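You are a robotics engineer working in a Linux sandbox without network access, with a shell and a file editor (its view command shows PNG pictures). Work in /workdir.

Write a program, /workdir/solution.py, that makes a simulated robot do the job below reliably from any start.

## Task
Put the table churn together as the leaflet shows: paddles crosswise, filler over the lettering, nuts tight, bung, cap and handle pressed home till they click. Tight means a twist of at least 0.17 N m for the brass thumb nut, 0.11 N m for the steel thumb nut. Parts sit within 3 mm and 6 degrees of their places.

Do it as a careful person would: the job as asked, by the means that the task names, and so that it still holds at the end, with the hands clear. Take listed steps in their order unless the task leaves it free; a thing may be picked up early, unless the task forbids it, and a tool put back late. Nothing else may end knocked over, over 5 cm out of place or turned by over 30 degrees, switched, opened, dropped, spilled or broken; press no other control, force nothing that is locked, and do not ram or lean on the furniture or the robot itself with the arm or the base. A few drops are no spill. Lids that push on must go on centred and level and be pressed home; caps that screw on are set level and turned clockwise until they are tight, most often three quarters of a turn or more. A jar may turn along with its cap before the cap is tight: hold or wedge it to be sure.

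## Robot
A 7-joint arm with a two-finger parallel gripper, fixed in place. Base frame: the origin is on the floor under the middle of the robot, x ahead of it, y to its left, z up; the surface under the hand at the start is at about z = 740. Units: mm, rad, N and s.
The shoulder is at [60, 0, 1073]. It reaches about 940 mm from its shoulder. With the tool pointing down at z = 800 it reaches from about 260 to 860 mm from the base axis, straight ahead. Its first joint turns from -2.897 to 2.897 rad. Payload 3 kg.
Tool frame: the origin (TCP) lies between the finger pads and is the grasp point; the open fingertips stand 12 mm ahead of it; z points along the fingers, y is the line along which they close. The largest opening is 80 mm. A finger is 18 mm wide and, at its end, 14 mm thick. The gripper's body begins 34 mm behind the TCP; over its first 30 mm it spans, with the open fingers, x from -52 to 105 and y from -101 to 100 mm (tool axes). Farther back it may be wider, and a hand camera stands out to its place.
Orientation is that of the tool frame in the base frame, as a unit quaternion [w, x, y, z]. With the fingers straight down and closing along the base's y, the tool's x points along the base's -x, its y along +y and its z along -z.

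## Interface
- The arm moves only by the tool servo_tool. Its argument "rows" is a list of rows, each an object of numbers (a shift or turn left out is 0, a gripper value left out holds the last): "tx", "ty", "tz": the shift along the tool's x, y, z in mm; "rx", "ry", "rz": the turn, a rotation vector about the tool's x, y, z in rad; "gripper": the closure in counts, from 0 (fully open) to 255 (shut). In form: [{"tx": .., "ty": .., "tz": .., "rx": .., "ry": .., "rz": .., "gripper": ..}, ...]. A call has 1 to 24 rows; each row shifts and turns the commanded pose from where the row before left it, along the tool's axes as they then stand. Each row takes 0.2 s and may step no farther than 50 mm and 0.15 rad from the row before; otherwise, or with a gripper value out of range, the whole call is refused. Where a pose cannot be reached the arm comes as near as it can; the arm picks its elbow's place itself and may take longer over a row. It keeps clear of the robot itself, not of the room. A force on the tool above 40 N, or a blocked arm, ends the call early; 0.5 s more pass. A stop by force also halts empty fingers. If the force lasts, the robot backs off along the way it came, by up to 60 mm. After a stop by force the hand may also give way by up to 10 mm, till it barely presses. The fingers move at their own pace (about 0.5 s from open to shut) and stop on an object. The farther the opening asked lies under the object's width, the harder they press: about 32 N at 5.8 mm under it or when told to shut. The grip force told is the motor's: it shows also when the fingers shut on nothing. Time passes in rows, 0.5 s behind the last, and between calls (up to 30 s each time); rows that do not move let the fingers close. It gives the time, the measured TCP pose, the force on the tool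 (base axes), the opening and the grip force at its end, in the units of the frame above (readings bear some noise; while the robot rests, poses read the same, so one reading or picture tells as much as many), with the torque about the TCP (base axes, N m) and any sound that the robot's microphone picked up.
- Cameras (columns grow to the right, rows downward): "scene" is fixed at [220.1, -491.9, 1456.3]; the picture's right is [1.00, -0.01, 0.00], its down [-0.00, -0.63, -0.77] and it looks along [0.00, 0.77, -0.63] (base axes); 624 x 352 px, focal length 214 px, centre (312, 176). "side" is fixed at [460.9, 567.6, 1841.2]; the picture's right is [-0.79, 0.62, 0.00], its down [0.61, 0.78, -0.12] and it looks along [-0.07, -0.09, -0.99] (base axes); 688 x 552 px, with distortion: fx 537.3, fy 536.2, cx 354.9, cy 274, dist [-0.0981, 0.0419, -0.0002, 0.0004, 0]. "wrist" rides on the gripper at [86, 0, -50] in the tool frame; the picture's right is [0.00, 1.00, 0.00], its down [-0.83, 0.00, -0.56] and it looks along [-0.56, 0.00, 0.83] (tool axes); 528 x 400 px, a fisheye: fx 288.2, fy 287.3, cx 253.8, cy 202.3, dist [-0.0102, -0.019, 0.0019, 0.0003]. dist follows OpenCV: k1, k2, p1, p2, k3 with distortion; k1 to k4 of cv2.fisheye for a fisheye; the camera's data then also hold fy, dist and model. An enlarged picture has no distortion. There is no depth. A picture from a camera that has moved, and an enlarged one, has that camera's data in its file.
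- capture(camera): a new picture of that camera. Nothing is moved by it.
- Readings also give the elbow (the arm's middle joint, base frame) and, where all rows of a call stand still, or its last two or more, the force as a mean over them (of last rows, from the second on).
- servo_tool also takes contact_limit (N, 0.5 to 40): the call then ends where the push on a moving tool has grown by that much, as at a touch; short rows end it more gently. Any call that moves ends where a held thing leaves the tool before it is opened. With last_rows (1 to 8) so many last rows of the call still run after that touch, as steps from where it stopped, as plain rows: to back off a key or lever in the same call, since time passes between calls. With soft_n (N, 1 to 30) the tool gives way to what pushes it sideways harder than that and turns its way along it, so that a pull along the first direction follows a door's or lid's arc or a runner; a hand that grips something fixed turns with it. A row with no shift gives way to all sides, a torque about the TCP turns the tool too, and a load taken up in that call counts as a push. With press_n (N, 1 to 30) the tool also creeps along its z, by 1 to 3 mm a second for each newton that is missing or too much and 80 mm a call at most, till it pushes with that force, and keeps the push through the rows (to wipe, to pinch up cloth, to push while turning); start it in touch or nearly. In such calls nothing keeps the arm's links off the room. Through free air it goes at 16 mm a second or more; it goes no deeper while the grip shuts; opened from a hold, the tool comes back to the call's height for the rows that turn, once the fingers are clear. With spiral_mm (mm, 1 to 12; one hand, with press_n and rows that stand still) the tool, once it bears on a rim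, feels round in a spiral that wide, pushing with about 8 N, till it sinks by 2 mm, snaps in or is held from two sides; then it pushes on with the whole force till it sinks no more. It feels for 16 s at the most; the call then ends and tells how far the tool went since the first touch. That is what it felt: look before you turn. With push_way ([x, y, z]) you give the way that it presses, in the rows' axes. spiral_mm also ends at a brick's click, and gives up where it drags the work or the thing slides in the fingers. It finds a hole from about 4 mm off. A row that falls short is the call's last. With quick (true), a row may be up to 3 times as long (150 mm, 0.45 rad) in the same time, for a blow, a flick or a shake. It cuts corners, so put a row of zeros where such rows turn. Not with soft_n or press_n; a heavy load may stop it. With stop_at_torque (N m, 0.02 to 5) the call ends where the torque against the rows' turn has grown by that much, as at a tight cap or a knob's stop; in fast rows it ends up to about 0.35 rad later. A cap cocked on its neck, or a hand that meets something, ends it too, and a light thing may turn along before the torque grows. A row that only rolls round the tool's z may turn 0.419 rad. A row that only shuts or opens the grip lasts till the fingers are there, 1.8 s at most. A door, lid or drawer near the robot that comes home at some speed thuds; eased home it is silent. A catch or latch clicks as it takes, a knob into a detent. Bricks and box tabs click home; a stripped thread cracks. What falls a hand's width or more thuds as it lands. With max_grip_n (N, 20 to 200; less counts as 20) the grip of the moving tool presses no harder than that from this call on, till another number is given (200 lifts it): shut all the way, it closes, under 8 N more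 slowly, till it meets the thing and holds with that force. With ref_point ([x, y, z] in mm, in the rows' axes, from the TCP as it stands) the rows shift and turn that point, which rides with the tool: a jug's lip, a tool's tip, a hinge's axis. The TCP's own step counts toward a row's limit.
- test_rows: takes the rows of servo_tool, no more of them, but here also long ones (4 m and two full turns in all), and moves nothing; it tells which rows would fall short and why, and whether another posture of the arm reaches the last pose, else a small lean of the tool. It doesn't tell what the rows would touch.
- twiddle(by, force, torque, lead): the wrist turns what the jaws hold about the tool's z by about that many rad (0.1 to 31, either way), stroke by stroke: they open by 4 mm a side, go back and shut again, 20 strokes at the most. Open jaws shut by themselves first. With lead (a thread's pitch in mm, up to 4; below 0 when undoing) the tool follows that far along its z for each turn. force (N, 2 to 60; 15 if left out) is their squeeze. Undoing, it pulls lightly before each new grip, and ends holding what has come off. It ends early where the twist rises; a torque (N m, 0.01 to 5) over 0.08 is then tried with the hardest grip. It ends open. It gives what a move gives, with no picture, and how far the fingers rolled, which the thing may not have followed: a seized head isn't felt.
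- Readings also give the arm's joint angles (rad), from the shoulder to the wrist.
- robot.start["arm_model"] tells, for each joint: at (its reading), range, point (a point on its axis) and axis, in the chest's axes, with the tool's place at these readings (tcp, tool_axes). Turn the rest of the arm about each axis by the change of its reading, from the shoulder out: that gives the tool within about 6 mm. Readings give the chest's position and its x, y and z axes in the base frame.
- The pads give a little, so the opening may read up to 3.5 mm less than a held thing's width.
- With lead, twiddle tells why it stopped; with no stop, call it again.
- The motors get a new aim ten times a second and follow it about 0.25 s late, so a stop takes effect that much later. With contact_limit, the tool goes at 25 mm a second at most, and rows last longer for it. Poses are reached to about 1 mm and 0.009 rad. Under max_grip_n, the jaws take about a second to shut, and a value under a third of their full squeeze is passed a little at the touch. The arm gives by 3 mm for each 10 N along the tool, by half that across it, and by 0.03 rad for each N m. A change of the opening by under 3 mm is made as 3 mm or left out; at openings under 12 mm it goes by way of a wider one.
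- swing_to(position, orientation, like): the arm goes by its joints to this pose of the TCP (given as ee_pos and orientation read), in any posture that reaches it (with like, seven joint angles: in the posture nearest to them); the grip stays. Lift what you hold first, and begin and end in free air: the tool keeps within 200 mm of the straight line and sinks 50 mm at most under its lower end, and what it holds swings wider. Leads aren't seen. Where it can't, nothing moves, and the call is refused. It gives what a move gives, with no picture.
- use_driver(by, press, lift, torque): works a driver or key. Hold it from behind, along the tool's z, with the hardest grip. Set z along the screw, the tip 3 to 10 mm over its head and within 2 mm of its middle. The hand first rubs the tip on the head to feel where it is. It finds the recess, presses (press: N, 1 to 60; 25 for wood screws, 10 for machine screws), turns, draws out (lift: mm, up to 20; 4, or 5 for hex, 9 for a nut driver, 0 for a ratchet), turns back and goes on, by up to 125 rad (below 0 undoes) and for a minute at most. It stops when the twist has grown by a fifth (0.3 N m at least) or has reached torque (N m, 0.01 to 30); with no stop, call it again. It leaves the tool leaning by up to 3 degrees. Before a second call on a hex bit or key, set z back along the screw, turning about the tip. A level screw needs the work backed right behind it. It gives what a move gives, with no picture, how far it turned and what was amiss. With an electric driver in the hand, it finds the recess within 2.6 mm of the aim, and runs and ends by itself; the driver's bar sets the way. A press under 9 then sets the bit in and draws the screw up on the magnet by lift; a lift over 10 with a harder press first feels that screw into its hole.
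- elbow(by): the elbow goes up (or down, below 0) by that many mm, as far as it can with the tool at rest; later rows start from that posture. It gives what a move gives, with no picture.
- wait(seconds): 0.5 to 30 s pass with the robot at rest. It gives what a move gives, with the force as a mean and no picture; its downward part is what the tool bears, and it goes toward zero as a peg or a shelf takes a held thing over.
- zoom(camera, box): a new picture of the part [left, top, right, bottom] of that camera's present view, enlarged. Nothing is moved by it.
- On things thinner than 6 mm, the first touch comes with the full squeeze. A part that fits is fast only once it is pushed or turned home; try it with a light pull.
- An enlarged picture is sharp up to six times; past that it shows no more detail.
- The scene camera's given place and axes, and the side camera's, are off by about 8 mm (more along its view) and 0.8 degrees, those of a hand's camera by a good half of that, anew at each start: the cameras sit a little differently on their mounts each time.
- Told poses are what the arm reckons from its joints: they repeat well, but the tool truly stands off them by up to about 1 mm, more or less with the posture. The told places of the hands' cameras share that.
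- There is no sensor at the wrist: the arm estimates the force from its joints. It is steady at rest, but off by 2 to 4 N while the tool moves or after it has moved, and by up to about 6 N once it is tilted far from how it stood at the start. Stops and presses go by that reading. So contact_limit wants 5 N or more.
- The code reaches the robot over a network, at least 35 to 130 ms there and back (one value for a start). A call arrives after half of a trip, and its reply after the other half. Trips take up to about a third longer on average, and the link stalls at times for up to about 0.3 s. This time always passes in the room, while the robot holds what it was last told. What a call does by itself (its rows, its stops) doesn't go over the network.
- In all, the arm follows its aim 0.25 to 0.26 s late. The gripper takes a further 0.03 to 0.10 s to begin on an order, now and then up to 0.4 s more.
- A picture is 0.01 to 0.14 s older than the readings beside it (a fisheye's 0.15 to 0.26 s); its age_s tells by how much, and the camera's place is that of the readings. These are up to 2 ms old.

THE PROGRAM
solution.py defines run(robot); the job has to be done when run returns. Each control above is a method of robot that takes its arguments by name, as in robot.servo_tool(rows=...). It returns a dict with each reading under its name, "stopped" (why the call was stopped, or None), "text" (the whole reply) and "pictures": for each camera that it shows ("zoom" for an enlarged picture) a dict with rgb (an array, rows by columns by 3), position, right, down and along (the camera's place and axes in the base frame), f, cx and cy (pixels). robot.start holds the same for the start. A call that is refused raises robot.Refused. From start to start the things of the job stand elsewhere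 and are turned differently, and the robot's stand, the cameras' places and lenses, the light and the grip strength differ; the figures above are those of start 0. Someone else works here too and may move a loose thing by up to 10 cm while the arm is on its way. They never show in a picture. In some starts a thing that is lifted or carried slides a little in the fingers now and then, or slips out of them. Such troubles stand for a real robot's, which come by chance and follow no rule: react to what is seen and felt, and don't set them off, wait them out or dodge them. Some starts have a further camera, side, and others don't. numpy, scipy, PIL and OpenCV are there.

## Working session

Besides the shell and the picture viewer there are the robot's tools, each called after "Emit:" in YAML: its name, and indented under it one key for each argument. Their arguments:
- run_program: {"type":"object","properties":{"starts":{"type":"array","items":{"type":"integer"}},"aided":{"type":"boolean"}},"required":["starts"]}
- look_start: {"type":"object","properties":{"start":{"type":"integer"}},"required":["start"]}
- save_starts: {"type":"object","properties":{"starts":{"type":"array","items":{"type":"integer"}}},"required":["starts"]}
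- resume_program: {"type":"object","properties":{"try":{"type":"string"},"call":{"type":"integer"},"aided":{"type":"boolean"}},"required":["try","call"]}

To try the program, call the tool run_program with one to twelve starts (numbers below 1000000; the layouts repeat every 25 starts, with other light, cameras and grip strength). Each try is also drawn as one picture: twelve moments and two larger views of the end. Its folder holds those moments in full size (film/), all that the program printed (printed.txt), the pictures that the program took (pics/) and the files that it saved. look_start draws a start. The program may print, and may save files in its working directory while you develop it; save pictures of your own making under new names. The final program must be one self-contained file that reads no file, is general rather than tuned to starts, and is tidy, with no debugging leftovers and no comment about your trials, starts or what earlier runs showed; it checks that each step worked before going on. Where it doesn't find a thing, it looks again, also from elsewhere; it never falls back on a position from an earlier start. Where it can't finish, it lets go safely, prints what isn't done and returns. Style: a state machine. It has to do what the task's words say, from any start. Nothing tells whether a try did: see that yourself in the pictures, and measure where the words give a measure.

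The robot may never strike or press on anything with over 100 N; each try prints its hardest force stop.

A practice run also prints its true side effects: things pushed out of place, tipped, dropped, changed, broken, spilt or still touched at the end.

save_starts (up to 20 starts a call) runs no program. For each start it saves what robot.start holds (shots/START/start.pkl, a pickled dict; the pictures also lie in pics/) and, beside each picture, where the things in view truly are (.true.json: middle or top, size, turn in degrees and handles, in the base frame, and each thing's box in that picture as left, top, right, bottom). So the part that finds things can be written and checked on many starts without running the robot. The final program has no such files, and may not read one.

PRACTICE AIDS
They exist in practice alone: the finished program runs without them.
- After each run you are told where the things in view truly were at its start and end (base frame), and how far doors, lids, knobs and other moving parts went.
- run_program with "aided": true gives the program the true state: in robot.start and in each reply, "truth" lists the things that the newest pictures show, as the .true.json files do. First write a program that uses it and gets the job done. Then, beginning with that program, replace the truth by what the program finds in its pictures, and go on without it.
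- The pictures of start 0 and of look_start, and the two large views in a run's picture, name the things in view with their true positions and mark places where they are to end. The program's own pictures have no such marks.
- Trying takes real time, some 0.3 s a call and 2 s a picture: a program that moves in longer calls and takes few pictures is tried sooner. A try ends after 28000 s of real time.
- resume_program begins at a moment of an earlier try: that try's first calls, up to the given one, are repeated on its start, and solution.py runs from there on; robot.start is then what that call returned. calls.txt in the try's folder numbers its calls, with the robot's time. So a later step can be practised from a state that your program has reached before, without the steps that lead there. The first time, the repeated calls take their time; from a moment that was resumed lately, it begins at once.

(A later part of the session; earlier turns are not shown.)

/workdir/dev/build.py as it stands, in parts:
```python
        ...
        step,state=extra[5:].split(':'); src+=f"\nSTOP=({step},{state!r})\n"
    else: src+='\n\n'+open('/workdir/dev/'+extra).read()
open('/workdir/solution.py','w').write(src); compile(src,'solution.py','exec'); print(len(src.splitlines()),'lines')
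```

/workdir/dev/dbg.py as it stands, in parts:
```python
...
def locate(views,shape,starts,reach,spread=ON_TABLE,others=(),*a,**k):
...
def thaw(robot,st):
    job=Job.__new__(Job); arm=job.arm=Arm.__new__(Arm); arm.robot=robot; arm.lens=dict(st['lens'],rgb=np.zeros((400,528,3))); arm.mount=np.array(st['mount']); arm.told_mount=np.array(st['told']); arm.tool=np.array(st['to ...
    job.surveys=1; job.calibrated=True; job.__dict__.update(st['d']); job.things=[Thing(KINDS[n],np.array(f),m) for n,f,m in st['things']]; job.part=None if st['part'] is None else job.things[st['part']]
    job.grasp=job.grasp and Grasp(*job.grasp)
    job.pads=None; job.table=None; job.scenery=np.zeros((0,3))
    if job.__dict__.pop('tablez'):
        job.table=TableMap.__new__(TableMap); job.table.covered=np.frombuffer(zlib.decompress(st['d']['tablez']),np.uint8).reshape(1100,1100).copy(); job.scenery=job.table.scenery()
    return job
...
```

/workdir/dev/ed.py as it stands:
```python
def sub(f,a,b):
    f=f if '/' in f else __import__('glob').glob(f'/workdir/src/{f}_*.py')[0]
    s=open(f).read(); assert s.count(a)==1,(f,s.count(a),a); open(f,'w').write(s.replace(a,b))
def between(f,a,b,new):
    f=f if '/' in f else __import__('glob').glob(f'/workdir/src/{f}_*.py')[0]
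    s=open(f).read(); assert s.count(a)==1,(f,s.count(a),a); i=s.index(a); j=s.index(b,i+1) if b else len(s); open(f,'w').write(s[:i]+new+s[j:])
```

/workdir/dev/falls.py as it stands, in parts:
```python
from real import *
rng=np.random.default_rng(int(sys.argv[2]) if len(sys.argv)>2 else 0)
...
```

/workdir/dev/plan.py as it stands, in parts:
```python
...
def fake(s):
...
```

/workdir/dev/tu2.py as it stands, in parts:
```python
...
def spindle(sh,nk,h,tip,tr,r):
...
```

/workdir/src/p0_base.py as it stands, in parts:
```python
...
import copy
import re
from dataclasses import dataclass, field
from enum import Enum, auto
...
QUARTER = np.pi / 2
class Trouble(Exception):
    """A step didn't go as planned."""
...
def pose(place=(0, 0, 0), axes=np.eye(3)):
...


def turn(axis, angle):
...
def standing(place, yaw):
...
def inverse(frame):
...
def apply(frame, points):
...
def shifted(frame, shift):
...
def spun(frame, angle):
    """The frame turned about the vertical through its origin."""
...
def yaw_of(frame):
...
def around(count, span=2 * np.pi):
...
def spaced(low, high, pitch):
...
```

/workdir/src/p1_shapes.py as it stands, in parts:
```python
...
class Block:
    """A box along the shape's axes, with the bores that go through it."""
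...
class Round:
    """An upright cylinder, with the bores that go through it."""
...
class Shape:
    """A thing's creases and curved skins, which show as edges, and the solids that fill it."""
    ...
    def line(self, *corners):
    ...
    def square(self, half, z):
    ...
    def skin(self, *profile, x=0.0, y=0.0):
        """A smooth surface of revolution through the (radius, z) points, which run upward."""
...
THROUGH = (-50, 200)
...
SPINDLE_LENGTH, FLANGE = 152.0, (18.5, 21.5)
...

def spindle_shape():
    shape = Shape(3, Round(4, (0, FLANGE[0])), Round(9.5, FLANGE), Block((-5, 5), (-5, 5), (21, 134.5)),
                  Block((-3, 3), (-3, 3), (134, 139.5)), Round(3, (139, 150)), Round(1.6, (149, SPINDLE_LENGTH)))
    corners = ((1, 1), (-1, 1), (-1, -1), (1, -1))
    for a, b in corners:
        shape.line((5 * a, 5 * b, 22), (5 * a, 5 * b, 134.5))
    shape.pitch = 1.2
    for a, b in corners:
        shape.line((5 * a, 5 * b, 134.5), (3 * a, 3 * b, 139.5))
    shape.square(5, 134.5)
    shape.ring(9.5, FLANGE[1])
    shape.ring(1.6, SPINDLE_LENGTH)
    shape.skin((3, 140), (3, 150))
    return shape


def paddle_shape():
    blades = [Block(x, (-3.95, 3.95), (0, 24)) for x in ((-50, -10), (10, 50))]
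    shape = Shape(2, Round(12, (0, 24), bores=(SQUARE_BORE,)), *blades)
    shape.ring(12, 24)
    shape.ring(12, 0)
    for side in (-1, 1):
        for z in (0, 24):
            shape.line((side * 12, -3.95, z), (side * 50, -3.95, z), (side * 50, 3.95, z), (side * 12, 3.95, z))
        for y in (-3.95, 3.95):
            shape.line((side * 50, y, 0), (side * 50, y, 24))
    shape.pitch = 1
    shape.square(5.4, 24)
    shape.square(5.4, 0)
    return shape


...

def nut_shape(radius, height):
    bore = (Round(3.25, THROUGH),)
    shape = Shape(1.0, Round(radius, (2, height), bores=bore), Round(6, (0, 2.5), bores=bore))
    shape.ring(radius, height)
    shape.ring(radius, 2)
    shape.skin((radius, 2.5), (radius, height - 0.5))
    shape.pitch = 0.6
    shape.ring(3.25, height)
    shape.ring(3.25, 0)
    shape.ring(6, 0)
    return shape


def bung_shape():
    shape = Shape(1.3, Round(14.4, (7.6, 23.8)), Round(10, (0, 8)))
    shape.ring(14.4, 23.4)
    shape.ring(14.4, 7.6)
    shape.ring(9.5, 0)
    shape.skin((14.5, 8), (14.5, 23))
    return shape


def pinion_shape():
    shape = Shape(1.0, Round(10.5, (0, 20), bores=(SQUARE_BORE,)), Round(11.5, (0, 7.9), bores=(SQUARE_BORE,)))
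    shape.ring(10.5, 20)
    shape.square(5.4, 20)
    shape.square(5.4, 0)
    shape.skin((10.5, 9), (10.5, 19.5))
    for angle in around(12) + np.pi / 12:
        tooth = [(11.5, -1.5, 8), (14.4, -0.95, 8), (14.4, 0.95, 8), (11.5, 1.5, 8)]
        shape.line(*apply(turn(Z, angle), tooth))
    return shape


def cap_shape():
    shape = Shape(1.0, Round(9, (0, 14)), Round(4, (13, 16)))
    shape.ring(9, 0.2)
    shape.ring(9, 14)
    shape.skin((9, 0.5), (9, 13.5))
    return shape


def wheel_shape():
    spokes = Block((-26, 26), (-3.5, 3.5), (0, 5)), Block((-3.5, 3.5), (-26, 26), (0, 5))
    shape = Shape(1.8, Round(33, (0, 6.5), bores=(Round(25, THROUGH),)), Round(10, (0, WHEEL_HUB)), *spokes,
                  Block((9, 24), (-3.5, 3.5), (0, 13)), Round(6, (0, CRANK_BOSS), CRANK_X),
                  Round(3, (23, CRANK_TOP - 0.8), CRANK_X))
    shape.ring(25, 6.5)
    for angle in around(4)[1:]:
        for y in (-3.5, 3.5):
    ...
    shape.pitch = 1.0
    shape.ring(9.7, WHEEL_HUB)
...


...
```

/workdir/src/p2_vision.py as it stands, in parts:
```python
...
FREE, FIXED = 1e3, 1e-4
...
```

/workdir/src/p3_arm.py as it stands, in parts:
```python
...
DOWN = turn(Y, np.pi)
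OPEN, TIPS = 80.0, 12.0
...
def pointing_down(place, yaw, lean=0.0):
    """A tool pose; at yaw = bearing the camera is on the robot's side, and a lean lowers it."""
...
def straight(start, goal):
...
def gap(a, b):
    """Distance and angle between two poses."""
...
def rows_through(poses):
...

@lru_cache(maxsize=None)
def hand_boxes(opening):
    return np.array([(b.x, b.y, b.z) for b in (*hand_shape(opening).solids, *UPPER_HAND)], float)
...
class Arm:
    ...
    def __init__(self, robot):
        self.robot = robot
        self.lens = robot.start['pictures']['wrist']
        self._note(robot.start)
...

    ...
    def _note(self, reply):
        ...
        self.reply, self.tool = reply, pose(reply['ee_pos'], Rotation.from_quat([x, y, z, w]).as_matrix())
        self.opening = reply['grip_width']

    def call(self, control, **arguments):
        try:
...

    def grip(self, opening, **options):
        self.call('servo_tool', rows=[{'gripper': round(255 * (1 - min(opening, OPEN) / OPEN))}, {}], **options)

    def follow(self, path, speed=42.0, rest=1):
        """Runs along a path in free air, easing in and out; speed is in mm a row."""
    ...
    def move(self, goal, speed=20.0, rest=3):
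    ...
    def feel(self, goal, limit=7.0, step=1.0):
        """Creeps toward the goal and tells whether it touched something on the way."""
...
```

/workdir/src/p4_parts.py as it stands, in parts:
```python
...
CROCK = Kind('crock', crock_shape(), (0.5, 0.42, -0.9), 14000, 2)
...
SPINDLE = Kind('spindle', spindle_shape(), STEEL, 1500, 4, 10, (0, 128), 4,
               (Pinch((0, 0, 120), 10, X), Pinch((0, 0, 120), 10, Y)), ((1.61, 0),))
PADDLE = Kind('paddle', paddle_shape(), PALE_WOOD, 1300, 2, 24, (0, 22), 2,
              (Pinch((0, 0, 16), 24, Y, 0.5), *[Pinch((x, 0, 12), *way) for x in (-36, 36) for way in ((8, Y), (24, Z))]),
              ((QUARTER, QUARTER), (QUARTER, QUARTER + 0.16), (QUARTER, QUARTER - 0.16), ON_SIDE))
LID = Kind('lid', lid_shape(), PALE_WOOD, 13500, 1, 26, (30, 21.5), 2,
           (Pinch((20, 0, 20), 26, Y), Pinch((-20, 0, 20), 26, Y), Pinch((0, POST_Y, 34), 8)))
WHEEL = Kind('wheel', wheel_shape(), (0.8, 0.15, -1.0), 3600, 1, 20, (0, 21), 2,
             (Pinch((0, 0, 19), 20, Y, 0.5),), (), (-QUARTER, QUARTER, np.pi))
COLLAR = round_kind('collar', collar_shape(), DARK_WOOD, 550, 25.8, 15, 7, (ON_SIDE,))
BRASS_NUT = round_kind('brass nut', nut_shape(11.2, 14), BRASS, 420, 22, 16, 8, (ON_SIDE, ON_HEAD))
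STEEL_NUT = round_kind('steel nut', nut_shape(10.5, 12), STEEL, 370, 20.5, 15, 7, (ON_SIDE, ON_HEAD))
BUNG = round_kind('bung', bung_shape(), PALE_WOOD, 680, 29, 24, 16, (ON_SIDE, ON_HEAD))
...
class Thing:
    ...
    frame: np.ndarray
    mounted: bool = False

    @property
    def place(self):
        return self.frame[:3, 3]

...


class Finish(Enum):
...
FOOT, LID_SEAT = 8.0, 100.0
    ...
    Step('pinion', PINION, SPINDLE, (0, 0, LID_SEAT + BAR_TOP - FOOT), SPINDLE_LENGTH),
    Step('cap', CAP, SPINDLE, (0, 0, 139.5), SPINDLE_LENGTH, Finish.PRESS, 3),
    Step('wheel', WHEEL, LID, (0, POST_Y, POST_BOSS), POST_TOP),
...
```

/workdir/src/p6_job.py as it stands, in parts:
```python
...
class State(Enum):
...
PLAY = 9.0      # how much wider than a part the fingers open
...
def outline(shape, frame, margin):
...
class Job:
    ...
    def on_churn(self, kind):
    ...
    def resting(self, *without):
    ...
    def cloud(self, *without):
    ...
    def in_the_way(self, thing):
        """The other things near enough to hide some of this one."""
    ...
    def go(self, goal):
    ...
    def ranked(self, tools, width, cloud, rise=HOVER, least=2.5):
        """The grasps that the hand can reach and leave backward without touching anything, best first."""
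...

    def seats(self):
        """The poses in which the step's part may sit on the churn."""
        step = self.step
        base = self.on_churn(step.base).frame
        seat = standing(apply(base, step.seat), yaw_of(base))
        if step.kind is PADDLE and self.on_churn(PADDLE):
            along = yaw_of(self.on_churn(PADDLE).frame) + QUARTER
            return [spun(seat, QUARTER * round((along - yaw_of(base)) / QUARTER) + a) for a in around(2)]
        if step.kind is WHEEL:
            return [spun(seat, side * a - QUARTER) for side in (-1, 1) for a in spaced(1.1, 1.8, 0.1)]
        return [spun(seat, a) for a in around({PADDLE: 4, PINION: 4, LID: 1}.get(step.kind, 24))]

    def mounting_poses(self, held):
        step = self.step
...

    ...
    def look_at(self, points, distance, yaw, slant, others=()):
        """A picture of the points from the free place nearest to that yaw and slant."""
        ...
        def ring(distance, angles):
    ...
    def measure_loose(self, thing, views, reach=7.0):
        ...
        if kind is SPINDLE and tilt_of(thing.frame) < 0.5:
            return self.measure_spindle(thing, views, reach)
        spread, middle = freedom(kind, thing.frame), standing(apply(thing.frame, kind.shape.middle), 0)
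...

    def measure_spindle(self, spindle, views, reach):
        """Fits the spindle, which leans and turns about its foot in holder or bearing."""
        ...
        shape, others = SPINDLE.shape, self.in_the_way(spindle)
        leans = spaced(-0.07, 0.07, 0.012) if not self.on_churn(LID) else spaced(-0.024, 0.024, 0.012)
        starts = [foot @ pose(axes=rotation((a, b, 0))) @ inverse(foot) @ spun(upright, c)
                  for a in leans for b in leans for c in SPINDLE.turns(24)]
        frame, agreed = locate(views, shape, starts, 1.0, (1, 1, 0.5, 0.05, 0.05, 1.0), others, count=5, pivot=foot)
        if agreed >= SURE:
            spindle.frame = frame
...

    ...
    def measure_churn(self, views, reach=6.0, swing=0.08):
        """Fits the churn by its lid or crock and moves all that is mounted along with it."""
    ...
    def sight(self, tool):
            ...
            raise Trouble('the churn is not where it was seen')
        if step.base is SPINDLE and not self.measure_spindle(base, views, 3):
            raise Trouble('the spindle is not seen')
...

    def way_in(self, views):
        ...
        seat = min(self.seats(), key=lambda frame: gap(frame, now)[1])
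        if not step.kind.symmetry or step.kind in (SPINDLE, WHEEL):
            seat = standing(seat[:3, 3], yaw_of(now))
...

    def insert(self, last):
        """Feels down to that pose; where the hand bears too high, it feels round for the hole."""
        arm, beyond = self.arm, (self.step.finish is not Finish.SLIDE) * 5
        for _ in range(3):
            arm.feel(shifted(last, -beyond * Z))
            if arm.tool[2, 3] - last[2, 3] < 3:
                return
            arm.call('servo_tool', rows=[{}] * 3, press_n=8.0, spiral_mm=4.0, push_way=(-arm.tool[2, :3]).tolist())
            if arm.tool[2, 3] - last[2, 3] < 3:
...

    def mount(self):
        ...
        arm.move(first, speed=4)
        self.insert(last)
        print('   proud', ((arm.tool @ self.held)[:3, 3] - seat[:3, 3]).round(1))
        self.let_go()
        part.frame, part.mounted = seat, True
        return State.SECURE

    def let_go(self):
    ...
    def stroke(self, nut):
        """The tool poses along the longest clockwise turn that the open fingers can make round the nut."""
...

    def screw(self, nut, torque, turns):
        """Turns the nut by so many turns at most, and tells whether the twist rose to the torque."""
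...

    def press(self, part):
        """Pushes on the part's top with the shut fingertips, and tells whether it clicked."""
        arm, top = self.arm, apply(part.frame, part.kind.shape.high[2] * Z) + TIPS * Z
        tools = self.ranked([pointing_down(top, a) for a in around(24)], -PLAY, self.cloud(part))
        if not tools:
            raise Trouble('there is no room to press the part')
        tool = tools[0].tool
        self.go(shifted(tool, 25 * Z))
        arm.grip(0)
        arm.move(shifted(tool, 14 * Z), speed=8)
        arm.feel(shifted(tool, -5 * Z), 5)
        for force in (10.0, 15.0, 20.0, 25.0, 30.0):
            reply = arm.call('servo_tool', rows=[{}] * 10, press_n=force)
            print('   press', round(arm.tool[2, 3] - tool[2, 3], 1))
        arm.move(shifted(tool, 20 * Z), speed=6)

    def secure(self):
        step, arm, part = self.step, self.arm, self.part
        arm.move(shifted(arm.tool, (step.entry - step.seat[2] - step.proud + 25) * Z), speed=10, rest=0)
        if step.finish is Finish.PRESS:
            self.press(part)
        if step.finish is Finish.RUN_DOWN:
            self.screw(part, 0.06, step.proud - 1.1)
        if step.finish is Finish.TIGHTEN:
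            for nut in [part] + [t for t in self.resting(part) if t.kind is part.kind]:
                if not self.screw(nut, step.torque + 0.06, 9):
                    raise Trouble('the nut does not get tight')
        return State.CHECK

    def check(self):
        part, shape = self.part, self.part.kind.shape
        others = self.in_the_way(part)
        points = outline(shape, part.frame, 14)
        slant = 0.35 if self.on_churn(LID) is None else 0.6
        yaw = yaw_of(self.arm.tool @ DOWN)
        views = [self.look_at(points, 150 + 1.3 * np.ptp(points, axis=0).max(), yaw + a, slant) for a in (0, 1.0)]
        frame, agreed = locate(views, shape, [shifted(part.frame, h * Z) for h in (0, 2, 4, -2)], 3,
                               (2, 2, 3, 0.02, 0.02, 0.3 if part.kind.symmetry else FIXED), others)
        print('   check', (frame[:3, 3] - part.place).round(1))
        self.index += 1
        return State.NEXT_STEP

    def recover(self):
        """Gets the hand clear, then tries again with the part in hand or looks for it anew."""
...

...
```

```bash
cd /workdir/dev; cat plan.py; cat lay.py | head -40; cat tu2.py; cat views.py
```

```text
from lib import *
from lay import layout,NAMES
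KINDS={k.name:k for k in list(globals().values()) if isinstance(k,Kind)}
def truth_frame(t):
    kind=KINDS[NAMES[t['name']]]; c=np.array(t['centre']); yaw=np.radians(t['yaw'])
    if kind is HANDLE: F=standing(c,yaw)@turn(Y,-np.radians(t['tilt'])); return shifted(F,-21*F[:3,2])
    return standing((c[0],c[1],744.5 if kind is SPINDLE else TABLE),yaw)
def fake(s):
    st,T=layout(s); J=Job.__new__(Job); J.held=None; J.part=None; J.index=0
    J.things=[]
    for t in T:
        if t['name'] in NAMES and not any(np.linalg.norm(truth_frame(t)[:3,3]-x.place)<3 and x.kind.name==NAMES[t['name']] for x in J.things): J.things.append(Thing(KINDS[NAMES[t['name']]],truth_frame(t),t['name']=='churn crock'))
    P=np.array([t.place for t in J.things]); M=TableMap.__new__(TableMap); M.covered=np.ones((1100,1100),np.uint8)
    c=[t for t in J.things if t.kind is CROCK][0].place; n=heading(bearing(P.mean(0))); tn=np.cross(Z,n); d=(P-c)@n; u=(P-c)@tn
    quad=lambda d0,d1,u0,u1: np.int32(M.cells(np.array([c+a*n+b*tn for a,b in ((d0,u0),(d1,u0),(d1,u1),(d0,u1))])))
    cv2.fillConvexPoly(M.covered,quad(d.min()-60,d.max()+300,u.min()-150,u.max()+150),0)
    R=np.array([(t.cloud-c)@n for t in J.things],object); foot=max(r.max() for r,uu in zip(R,u) if abs(uu)<240)+25
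    cv2.fillConvexPoly(M.covered,quad(foot,foot+400,-210,210),1)
    J.table=M; J.scenery=M.scenery(); return J
if __name__=='__main__':
  for s in ([int(a) for a in sys.argv[1:]] or range(25)):
    J=fake(s); out=[]; t0=time.time()
    for J.index,step in enumerate(STEPS):
        loose=[t for t in J.things if t.kind is step.kind and not t.mounted]
        if not loose: out.append(f'NO {step.name}'); break
        J.part=p=min(loose,key=lambda t:distance_out(t.place))
        for k in range(3):
            g=J.upright_grasp(p.frame)
            if g: break
            t=time.time()
            try: g,tool=J.plan_restaging()
            except Trouble: out.append(f'FAIL {step.name} r={distance_out(p.place):.0f} mountable={bool(J.mounting_poses(DOWN@pose((-step.kind.grip[0],0,-step.kind.grip[1]))))}'); break
            F=tool@inverse(g.tool)@p.frame; ln=lambda t:np.degrees(np.arcsin(-t[2,0])).round()
            out.append(f'{step.name} r={distance_out(p.place):.0f} w{g.width} lean {ln(g.tool):.0f}/{to_polar(g.tool)[3]:.1f}->{ln(tool):.0f}/{to_polar(tool)[3]:.1f} tilt {tilt_of(F):.1f} {time.time()-t:.0f}s')
            p.frame=shifted(F,-3*Z) if tilt_of(F)>.3 else standing((*F[:2,3],TABLE),yaw_of(F))
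        p.frame=J.seats()[0]; p.mounted=True
    print(s,f'{time.time()-t0:.0f}s',out,flush=True)
import pickle, json, glob, numpy as np
def layout(s):
    st=pickle.load(open(f'/workdir/shots/{s}/start.pkl','rb')); th={}
    for f in glob.glob(f'/workdir/shots/{s}/pics/*.true.json'):
        for t in json.load(open(f))['things']: th[(t['name'],tuple(t['centre']))]=t
    return st,list(th.values())
NAMES={'churn crock':'crock','churn spindle':'spindle','churn paddle':'paddle','paddle collar':'collar','churn lid':'lid','churn pinion':'pinion','crank wheel':'wheel','brass thumb nut':'brass nut','spindle cap':'cap','steel thumb nut':'steel nut','crank handle':'handle','filler bung':'bung','spindle holder':'spindle holder'}
if __name__=='__main__':
  for s in range(25):
    st,T=layout(s); p=st['ee_pos']; b0=np.degrees(np.arctan2(p[1],p[0]-60))
    P=np.array([t['centre'] for t in T if t['name'] in NAMES]); B=np.degrees(np.arctan2(P[:,1],P[:,0]-60))
    o=[(t['name'][:12],round(np.hypot(t['centre'][0]-60,t['centre'][1])),round(t['size'][2]),round(np.linalg.norm(P[:,:2]-t['centre'][:2],axis=1).min())) for t in T if t['name'] not in NAMES]
    print(s,len(P),'start',round(b0),round(np.hypot(p[0]-60,p[1])),round(p[2]),'parts',round(B.min()),round(B.max()),o)
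from tune import *
def bung(pr,pz,r=14.5,low=7.9,e=1.55):
    shape = Shape(1.3, Round(r-e*0.4, (low, 24-e*0.4)), Round(pr, (pz, low+0.5)))
    shape.ring(r-0.1, low); shape.ring(pr, pz)
    shape.skin((r, low+0.5), (r, 24-e), (r-0.3*e, 24-0.3*e), (r-e, 24),(r-e-1,24.01))
    return shape
S=[sample('023',498,'bung',740),sample('023',510,'bung',held=22.5)]
p=tune(bung,[9.8,0.0],S); free(bung(*p),S)
def spindle(sh,nk,h,tip,tr,r):
    shape = Shape(3, Round(4, (0, FLANGE[0])), Round(9.5, FLANGE), Block((-5, 5), (-5, 5), (21, sh)),
                  Block((-h, h), (-h, h), (sh-.5, nk)), Round(r, (nk-.5, tip-1.2)), Round(tr, (tip-2, tip)))
    corners = ((1, 1), (-1, 1), (-1, -1), (1, -1))
    for a, b in corners: shape.line((5 * a, 5 * b, 22), (5 * a, 5 * b, sh))
    shape.pitch = 1.2
    for a, b in corners: shape.line((5 * a, 5 * b, sh), (h * a, h * b, nk))
    shape.square(h, nk); shape.ring(9.5, FLANGE[1]); shape.ring(tr, tip); shape.skin((r, nk+1), (r, tip-1.5))
    return shape
def sp(run,n):
    s=sample(run,n,'spindle'); s[1]=standing((*s[1][:2,3],748),yaw_of(s[1])); s[2]=(1,1,0.3,0.01,0.01,.1); return s
P=[sp('016',209),sp('023',586)]
for sh in (128,130,132,134):
  for nk in (138,140,142): print(sh,nk,score(spindle(sh,nk,3,152,1.8,3),[list(x) for x in P],True).round(2))
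q=tune(spindle,[130,140,3,152,1.8,3],P,3,0.6)
def cap(r,h,top):
    shape = Shape(1.0, Round(r, (0, h)), Round(4, (13, top))); shape.ring(r, 0.0); shape.ring(r, h); shape.skin((r, 0.5), (r, h-.5)); return shape
C=[sample('023',605,'cap',740),sample('023',614,'cap',held=14.5),sample('023',634,'cap')]
c=tune(cap,[9,14,16],C); free(cap(*c),C)
ims=[]
V=rv('023')[0]
for sh,SS in ((bung(*p),S[1:]),(spindle(*q),P),(cap(*c),C[1:2])):
  for s in SS:
    T=fit(s[0],sh,s[1],s[2],s[3])[0]; print(T[:3,3].round(1))
    for v in s[0]:
        im=draw(v,[(sh,T)],3.0,s[3])
        if len(s[0])>1: x,y=np.int32(v.project(apply(T,(0,0,135)))*3); im=np.pad(im,((225,225),(225,225),(0,0)))[y:y+450,x:x+450]
        ims.append(im)
save('../pics/m.png',ims,3,450)
from lib import *
KINDS={k.name:k for k in list(globals().values()) if isinstance(k,Kind)}
def runviews(run):
    run=glob.glob(f'/workdir/runs/{run}*')[0]; D=pickle.load(open(run+'/log.pkl','rb'))
    files=sorted(glob.glob(run+'/pics/*_zoom.png'),key=lambda f:int(f.split('/')[-1].split('_')[0]))[-len(D['views']):]
    assert len(files)==len(D['views']),(len(files),len(D['views']))
    class Lazy(dict):
        def __missing__(s,n):
            e=D['views'][n]; f=files[sorted(D['views']).index(n)]
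            v=View(dict(rgb=cv2.imread(f)[...,::-1],f=e['f'],cx=e['c'][0]+.5,cy=e['c'][1]+.5),e['tool'],e['w'],e['mount'].copy(),e.get('load') and (KINDS[e['load'][0]].shape,e['load'][1]))
            v.truth=e['truth']; v.n=n; s[n]=v; return v
    return Lazy(),D
def others_of(f): return [(KINDS[n].shape,T) for n,T in f['others']]
```

View /workdir/pics/m.png

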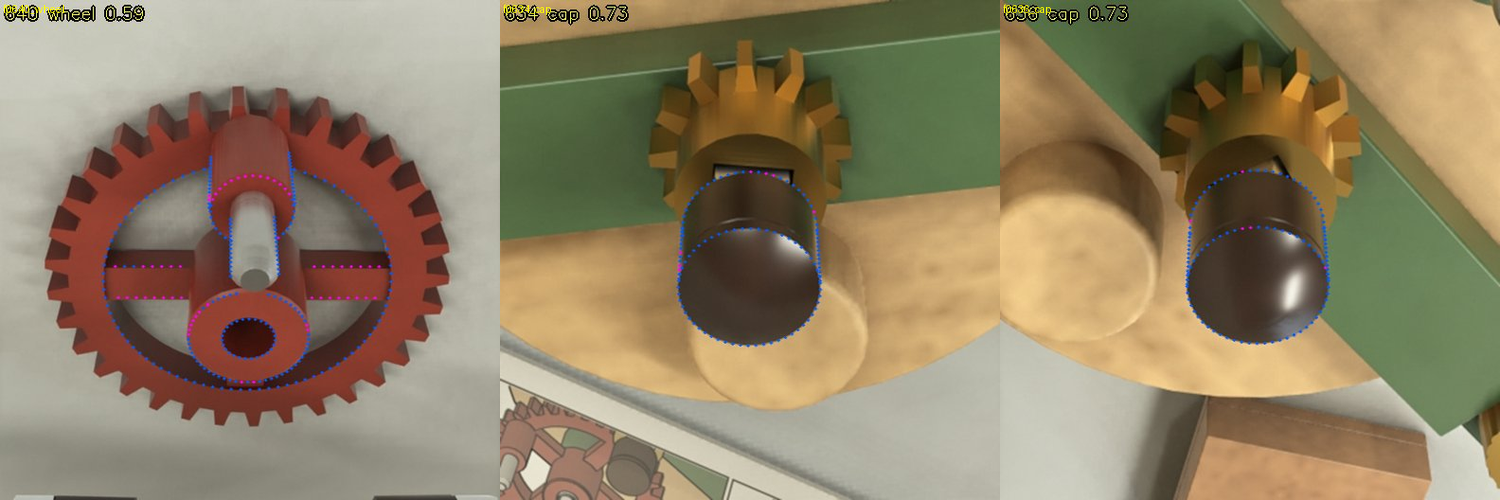

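```bash
cd /workdir/dev; grep -h "check \[\|proud" ../runs/017*/printed.txt ../runs/016*/printed.txt ../runs/023*/printed.txt | cut -c1-100
cat > e6.py <<'EOF'
from ed import *
sub('p0','import re\n','')
between('p1','def spindle_shape','def paddle_shape','''def spindle_shape():
    shape = Shape(3, Round(4, (0, FLANGE[0])), Round(9.5, FLANGE), Block((-5, 5), (-5, 5), (21, 136)),
                  Block((-3, 3), (-3, 3), (135.5, 140)), Round(3, (139.5, 150.8)), Round(1.8, (150, SPINDLE_LENGTH)))
    corners = ((1, 1), (-1, 1), (-1, -1), (1, -1))
    for a, b in corners:
        shape.line((5 * a, 5 * b, 22), (5 * a, 5 * b, 136))
    shape.pitch = 1.2
    for a, b in corners:
        shape.line((5 * a, 5 * b, 136), (3 * a, 3 * b, 140))
    shape.square(3, 140)
    shape.ring(9.5, FLANGE[1])
    shape.ring(1.8, SPINDLE_LENGTH)
    shape.skin((3, 141), (3, 150.5))
    return shape


''')
between('p1','def nut_shape','def pinion_shape','''def nut_shape(radius, height):
    bore = (Round(3.28, THROUGH),)
    shape = Shape(1.0, Round(radius, (3, height), bores=bore), Round(6, (0, 3.5), bores=bore))
    shape.ring(radius, height)
    shape.ring(radius, 3)
    shape.skin((radius, 3.5), (radius, height - 0.5))
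    shape.pitch = 0.6
    shape.ring(3.28, height)
    shape.ring(3.28, 0)
    shape.ring(6, 0)
    return shape


def bung_shape():
    shape = Shape(1.3, Round(13.9, (7.9, 23.4)), Round(9.42, (0, 8.4)))
    shape.ring(14.4, 7.9)
    shape.ring(9.42, 0)
    shape.skin((14.5, 8.4), (14.5, 22.45), (14.03, 23.53), (12.95, 24), (11.95, 24.01))
    return shape


''')
between('p1','def cap_shape','def wheel_shape','''def cap_shape():
    shape = Shape(1.0, Round(9, (0, 13.6)), Round(4, (13, 16.5)))
    shape.ring(9, 0)
    shape.ring(9, 13.6)
    shape.skin((9, 0.5), (9, 13.1))
    return shape


''')
sub('p4','nut_shape(11.2, 14)','nut_shape(11.45, 14)')
sub('p4','nut_shape(10.5, 12)','nut_shape(10.45, 12)')
sub('p4','3600, 1, 20, (0, 21), 2','3600, 1, 20, (0, 23.5), 2')
sub('p4',"(0, 0, 139.5), SPINDLE_LENGTH","(0, 0, 140), SPINDLE_LENGTH")
sub('p4','''    mounted: bool = False

''','''    mounted: bool = False
    slack: float = 0.0      # the turns that a nut can still make freely
    clicked: bool = False

''')
sub('p3','''        self.opening = reply['grip_width']
''','''        self.opening = reply['grip_width']
        self.clicks += 'snap' in str(reply.get('heard')) or 'click' in str(reply.get('heard'))
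''')
sub('p3','''        self.robot = robot
''','''        self.robot, self.clicks = robot, 0
''')
sub('p3','''    def grip(self, opening, **options):
        self.call('servo_tool', rows=[{'gripper': round(255 * (1 - min(opening, OPEN) / OPEN))}, {}], **options)
''','''    def grip(self, opening):
        self.call('servo_tool', rows=[grip_row(opening), {}])

    def spin(self, start, angle, opening):
        """One stroke on a free-running nut: back to the start, shut, turn clockwise and open."""
        count, back = int(np.ceil(angle / 0.4)), yaw_of(inverse(self.tool) @ start)
        rows = [{'rz': float(back / count)}] * count + rows_through([self.tool @ turn(Z, back), start])
        rows += [{}, grip_row(0)] + [{'rz': float(angle / count)}] * count + [{}, {}, grip_row(opening)]
        if stopped := self.call('servo_tool', rows=rows)['stopped']:
            raise Trouble(f'the nut was not turned: {stopped}')
''')
sub('p3','''@lru_cache(maxsize=None)
def hand_boxes''','''def grip_row(opening):
    return {'gripper': round(255 * (1 - min(opening, OPEN) / OPEN))}


@lru_cache(maxsize=None)
def hand_boxes''')

between('p6','    def seats(self):','    def mounting_poses','''    def seats(self):
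        """The poses in which the step's part may sit on the churn."""
        step = self.step
        base = self.on_churn(step.base).frame
        seat = standing(apply(base, step.seat), yaw_of(base))
        if step.kind is PADDLE:
            first = self.on_churn(PADDLE)
            along = yaw_of(first.frame) + QUARTER if first else yaw_of(self.on_churn(CROCK).frame)
            seat = spun(seat, QUARTER * round((along - yaw_of(base)) / QUARTER))
        return [spun(seat, a) for a in around(step.kind.symmetry or 24)]

''')
sub('p6','''        if not step.kind.symmetry or step.kind in (SPINDLE, WHEEL):''','''        if not step.kind.symmetry:''')
between('p6','    def screw(self','    def press(self','''    def screw(self, nut, torque=None):
        """Spins the nut down till it nearly bears and, given a torque, turns it tighter than that."""
        arm, tools = self.arm, self.stroke(nut)
        sweep, start, opening = 0.1 * (len(tools) - 1), tools[0], nut.kind.width + 10
        inward = self.on_churn(LID).place - nut.place
        entry = max(tools, key=lambda tool: abs(tool[:3, 1] @ inward)) if nut.kind is BRASS_NUT else start
        arm.grip(opening)
        self.go(shifted(entry, 30 * Z))
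        arm.move(entry, speed=8)
        if nut.kind is BRASS_NUT:
            if not arm.feel(shifted(entry, -8 * Z), 5):
                raise Trouble("the lid's bar is not felt")
            start = shifted(start, (arm.tool[2, 3] + 1.2 - start[2, 3]) * Z)
            arm.move(pose(start[:3, 3], entry[:3, :3]))
        while nut.slack > sweep / (4 * np.pi):
            nut.slack -= sweep / (2 * np.pi)
            arm.spin(start, sweep, opening)
        if torque:
            if not any(self.twist(start, sweep, 1.15 * torque) for _ in range(round(2 * np.pi * 5 / sweep))):
                raise Trouble('the nut does not get tight')
            self.twist(start, sweep, 1.45 * torque)
        arm.move(shifted(arm.tool, 30 * Z), speed=10, rest=0)

    def twist(self, start, sweep, torque):
        """One stroke on a nut that may get tight; tells whether the twist rose to the torque."""
        self.arm.follow(straight(self.arm.tool, start))
        stopped = self.arm.call('twiddle', by=sweep, force=25.0, torque=torque, lead=0.05)['stopped']
        if stopped and 'torque asked' not in stopped:
            raise Trouble(f'the nut was not turned: {stopped}')
        return bool(stopped)

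''')
between('p6','    def press(self','    def check(self','''    def press(self, part):
        """Pushes on the part's top with the shut fingertips, harder and harder till it has clicked."""
        arm, top = self.arm, apply(part.frame, part.kind.shape.high[2] * Z) + TIPS * Z
        tools = self.ranked([pointing_down(top, a) for a in around(24)], -PLAY, self.cloud(part))
        if not tools:
            raise Trouble('there is no room to press the part')
        tool = min(tools, key=lambda grasp: grasp.cost + 5 * gap(grasp.tool, arm.tool)[1]).tool
        self.go(shifted(tool, 30 * Z))
        arm.grip(0)
        arm.move(shifted(tool, (self.step.entry - self.step.seat[2] + 3) * Z), speed=8)
        arm.feel(shifted(tool, -5 * Z), 5)
        for force in (12.0, 18.0, 24.0, 30.0):
            clicked = arm.clicks > 0
            arm.call('servo_tool', rows=[{}] * 8, press_n=force)
            if clicked:
                break
        arm.move(shifted(tool, 20 * Z), speed=6)
        if not arm.clicks:
            raise Trouble('the part has not clicked')

    def secure(self):
        step, part = self.step, self.part
        if step.finish is Finish.PRESS:
            self.press(part)
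        if step.finish is Finish.RUN_DOWN:
            self.screw(part)
        if step.finish is Finish.TIGHTEN:
            for nut in [part] + [t for t in self.resting(part) if t.kind is part.kind]:
                self.screw(nut, step.torque)
        return State.CHECK

''')
sub('p4','    clicked: bool = False\n','')
sub('p6','''        self.insert(last)
        print('   proud', ((arm.tool @ self.held)[:3, 3] - seat[:3, 3]).round(1))
        self.let_go()
        part.frame, part.mounted = seat, True
''','''        arm.clicks = 0
        self.insert(last)
        print('   proud', ((arm.tool @ self.held)[:3, 3] - seat[:3, 3]).round(1))
        self.let_go()
        part.frame, part.mounted, part.slack = seat, True, step.proud - 1.2
        arm.move(shifted(arm.tool, (step.entry - step.seat[2] - step.proud + 25) * Z), speed=10, rest=0)
''')
between('p6','    def check(self','    def recover','''    def check(self):
        """Looks at the part from two sides, and goes on only if it sits at its place."""
        part, shape = self.part, self.part.kind.shape
        points, yaw = outline(shape, part.frame, 14), yaw_of(self.arm.tool @ DOWN) + 0.8 * self.attempts
        slant = 0.6 if self.on_churn(LID) else 0.35
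        views = [self.look_at(points, 150 + 1.3 * np.ptp(points, axis=0).max(), yaw + a, slant) for a in (0, 1.0)]
        print('   churn', self.measure_churn(views))
        frame, agreed = locate(views, shape, [shifted(part.frame, h * Z) for h in (0, 2, 4, -2)], 3,
                               (2, 2, 3, 0.02, 0.02, 0.3 if part.kind.symmetry else FIXED), self.in_the_way(part))
        print('   check', (frame[:3, 3] - part.place).round(1), round(np.degrees(gap(frame, part.frame)[1]), 1), round(agreed, 2))
        self.index += 1
        return State.NEXT_STEP

''')
sub('p6','''        for _ in range(3):
            arm.feel(shifted(last, -beyond * Z))
            if arm.tool[2, 3] - last[2, 3] < 3:
                return
            arm.call(''','''        for _ in range(4):
            arm.feel(shifted(last, -beyond * Z))
            if arm.tool[2, 3] - last[2, 3] < 3:
                return
            if self.step.kind is WHEEL and arm.tool[2, 3] - last[2, 3] < 10:
                last = spun(last, 0.06)
                arm.move(spun(shifted(arm.tool, 4 * Z), 0.06), speed=3)
                continue
            arm.call(''')
sub('p6','''        frame, agreed = locate(views, shape, starts, 1.0, (1, 1, 0.5, 0.05, 0.05, 1.0), others, count=5, pivot=foot)
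''','''        frame, agreed = locate(views, shape, starts, 1.0, (0.5, 0.5, 0.5, play, play, 1.0), others, count=5, pivot=foot, prior=None)
''')
sub('p6','''        leans = spaced(-0.07, 0.07, 0.012) if not self.on_churn(LID) else spaced(-0.024, 0.024, 0.012)
''','''        play = 0.02 if self.on_churn(LID) else 0.06
        leans = spaced(-1.2 * play, 1.2 * play, 0.012)
''')
sub('p6',', pivot=foot, prior=None)',', pivot=foot)')
sub('dbg.py'.join(['/workdir/dev/','']),"arm.reply={'joint angles':[0]*7}","arm.reply={'joint angles':[0]*7}; arm.clicks=0")
EOF
python3 e6.py; grep -n "def measure_spindle" -A16 ../src/p6_job.py
```

```text
== check [lid] call 335
== check [second paddle] call 222
== check [lid] call 335 t=0 wall=103
   check [-0.2  1.2  3.8]
   proud [0.6 0.6 7.2]
== check [first brass nut] call 400 t=979 wall=626
   check [-0.4 -0.4  1.3]
   proud [-0.7 -0.4  6.6]
== check [second brass nut] call 488 t=1341 wall=1175
   check [-0.  -1.3  0.3]
   proud [ 2.2 -0.3  3.9]
== check [bung] call 528 t=1424 wall=1326
   check [ 3.1  1.5 -1. ]
   proud [-0.4 -0.6 -0.7]
== check [pinion] call 596 t=1551 wall=1457
   check [ 0.2  0.2 -1.2]
   proud [0.7 1.1 1.5]
== check [cap] call 631 t=1620 wall=1573
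   check [ 0.  -0.2  0.7]
295:    def measure_spindle(self, spindle, views, reach):
296-        """Fits the spindle, which leans and turns about its foot in holder or bearing."""
297-        foot = pose(apply(spindle.frame, (0, 0, 12)))
298-        upright = standing(spindle.place, yaw_of(spindle.frame))
299-        shape, others = SPINDLE.shape, self.in_the_way(spindle)
300-        play = 0.02 if self.on_churn(LID) else 0.06
301-        leans = spaced(-1.2 * play, 1.2 * play, 0.012)
302-        starts = [foot @ pose(axes=rotation((a, b, 0))) @ inverse(foot) @ spun(upright, c)
303-                  for a in leans for b in leans for c in SPINDLE.turns(24)]
304-        frame, agreed = locate(views, shape, starts, 1.0, (0.5, 0.5, 0.5, play, play, 1.0), others, count=5, pivot=foot)
305-        if agreed >= SURE:
306-            spindle.frame = frame
307-        return agreed >= SURE
308-
309-    def measure_wheel(self, views):
310-        """Fits the wheel, which turns on its post."""
311-        wheel = self.on_churn(WHEEL)
```

```bash
cd /workdir/dev; cat > e7.py <<'EOF'
from ed import *
sub('p6','def measure_spindle(self, spindle, views, reach):','def measure_spindle(self, spindle, views):')
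sub('p6','''        foot = pose(apply(spindle.frame, (0, 0, 12)))
        upright = standing(spindle.place, yaw_of(spindle.frame))
''','''        upright = standing(apply(self.on_churn(CROCK).frame, FOOT * Z) if spindle.mounted else spindle.place, yaw_of(spindle.frame))
        foot = pose(apply(upright, 12 * Z))
''')
sub('p6','self.measure_spindle(thing, views, reach)','self.measure_spindle(thing, views)')
sub('p6','self.measure_spindle(base, views, 3)','self.measure_spindle(base, views)')
EOF
python3 e7.py; sed -i 's/J.upright_grasp/J.direct_grasp/' plan.py; python3 - <<'EOF'
import re
s=open('/workdir/dev/plan.py').read()
i=s.index("if __name__")
s=s[:i]+'''if __name__=='__main__':
  from real import dry
  import real
  for s in ([int(a) for a in sys.argv[1:]] or range(25)):
    t0=time.time(); J=fake(s); print(s,dry(J),f'{time.time()-t0:.0f}s',flush=True)
'''
s=s.replace("from lib import *","from real import *")
open('/workdir/dev/plan.py','w').write(s)
EOF
python3 build.py dbg.py resume=023:10:find; (timeout 560 python3 plan.py > /tmp/plan.txt 2>&1 &)
```

```text
resume 023_start0 call 636
1853 lines
```

Emit:
resume_program:
  try: "023_start0"
  call: 636
  aided: true

```text
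start 0: the program ran to its end; ended at 4580 s after 1460 calls; force stops 3, the hardest at 53 N; side effects: none; picture: runs/024_start0/film.png
truly, at the start (base frame, mm): churn crock middle [515.0, 509.0, 804.0], turned 175.0 degrees; churn spindle middle [382.0, 635.0, 821.0], turned -47.0 degrees; churn paddle middle [330.0, 786.0, 752.0], turned -46.0 degrees; churn paddle middle [176.0, 628.0, 752.0], turned 133.0 degrees; paddle collar middle [449.0, 331.0, 747.0], turned 157.0 degrees; churn lid middle [674.0, 219.0, 767.0], turned 151.0 degrees; churn pinion middle [321.0, 610.0, 750.0], turned 135.0 degrees; crank wheel middle [510.0, 284.0, 760.0], turned -122.0 degrees; brass thumb nut middle [329.0, 537.0, 747.0], turned -165.0 degrees; brass thumb nut middle [419.0, 373.0, 747.0], turned 63.0 degrees; spindle cap middle [255.0, 510.0, 748.0], turned -86.0 degrees; steel thumb nut middle [651.0, 56.0, 746.0], turned -98.0 degrees; crank handle middle [770.0, 379.0, 750.0], turned 174.0 degrees; filler bung middle [253.0, 424.0, 752.0], turned -74.0 degrees
truly, at the end (base frame, mm): 
'stops so far': '3, the hardest at 53 N'} 
   #2082 servo_tool   p=[603.3, 256.6, 791.9] F=[1.1, 0.7, -1.7] M=[-0.26, 0.02, -0.09] w=19.4 {'stops so far': '3, the hardest at 53 N'} 
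   fit#2083 wheel 0.66 [602.86 256.14 769.81] yaw -124.6 tilt 0.2 (0.2s)
   held True [ -0.7   -0.1  -22.08] yaw -166.0 tilt 0.2 rot [-0.006  0.     0.003] moved [0.28 0.06 0.08]
   #2084 servo_tool   p=[603.7, 256.0, 770.5] F=[1.7, 0.8, 0.0] M=[-0.03, 0.08, 0.14] w=19.4 {'stops so far': '3, the hardest at 53 N'} 
   #2085 servo_tool {'contact_limit': 5}  p=[603.6, 256.4, 762.1] F=[1.9, 0.3, -0.5] M=[-0.32, -0.01, -0.08] w=19.4 {'stops so far': '3, the hardest at 53 N'} stopped in row 12: TOUCH
   #2086 servo_tool   p=[603.2, 255.9, 763.4] F=[1.6, -1.6, -1.4] M=[0.12, 0.0, -0.21] w=19.4 {'stops so far': '3, the hardest at 53 N'} 
   #2087 servo_tool  [163] p=[603.2, 256.0, 763.4] F=[1.8, -2.4, -0.2] M=[0.08, 0.09, -0.03] w=29.3 {'stops so far': '3, the hardest at 53 N'} 
   #2088 servo_tool   p=[603.7, 256.1, 788.2] F=[0.3, 1.5, -1.0] M=[-0.35, -0.07, -0.04] w=29.3 {'stops so far': '3, the hardest at 53 N'} 
   #2089 servo_tool   p=[603.4, 255.7, 818.2] F=[1.0, -1.0, -2.3] M=[0.07, -0.05, 0.04] w=29.3 {'stops so far': '3, the hardest at 53 N'} 
== restage [wheel] call 2089 t=4560 wall=4633
   #2090 servo_tool  [163] p=[603.4, 255.7, 818.0] F=[1.3, -1.1, -2.1] M=[0.08, -0.01, 0.04] w=29.3 {'stops so far': '3, the hardest at 53 N'} 
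   #2091 servo_tool   p=[603.4, 255.5, 807.9] F=[1.9, -1.3, 2.3] M=[0.0, 0.02, -0.06] w=29.3 {'stops so far': '3, the hardest at 53 N'} 
   fit#2092 wheel 0.61 [603.17 255.48 740.3 ] yaw -124.2 tilt 0.0 (0.2s)
   #2093 servo_tool   p=[602.7, 255.6, 786.4] F=[3.0, -0.3, 0.6] M=[-0.1, 0.25, -0.06] w=29.3 {'stops so far': '3, the hardest at 53 N'} 
   #2094 servo_tool   p=[603.2, 255.5, 762.3] F=[2.3, -1.0, 0.9] M=[-0.02, 0.06, -0.03] w=29.3 {'stops so far': '3, the hardest at 53 N'} 
   #2095 servo_tool  [255] p=[603.2, 255.5, 762.3] F=[2.2, -1.1, 1.0] M=[-0.05, 0.05, -0.03] w=19.4 {'stops so far': '3, the hardest at 53 N'} 
   #2096 servo_tool   p=[603.2, 255.8, 787.6] F=[2.3, -2.4, -0.7] M=[0.18, 0.23, 0.02] w=0.0 {'stops so far': '3, the hardest at 53 N'} stopped in row 6: the held thing left the tool; the commanded pose is now the measured one
wheel: a move was stopped: stopped in row 6: the held thing left the tool; the commanded pose is now the measured one
== recover [wheel] call 2096 t=4580 wall=4655
== finish [wheel] call 2096 t=4580 wall=4656
```

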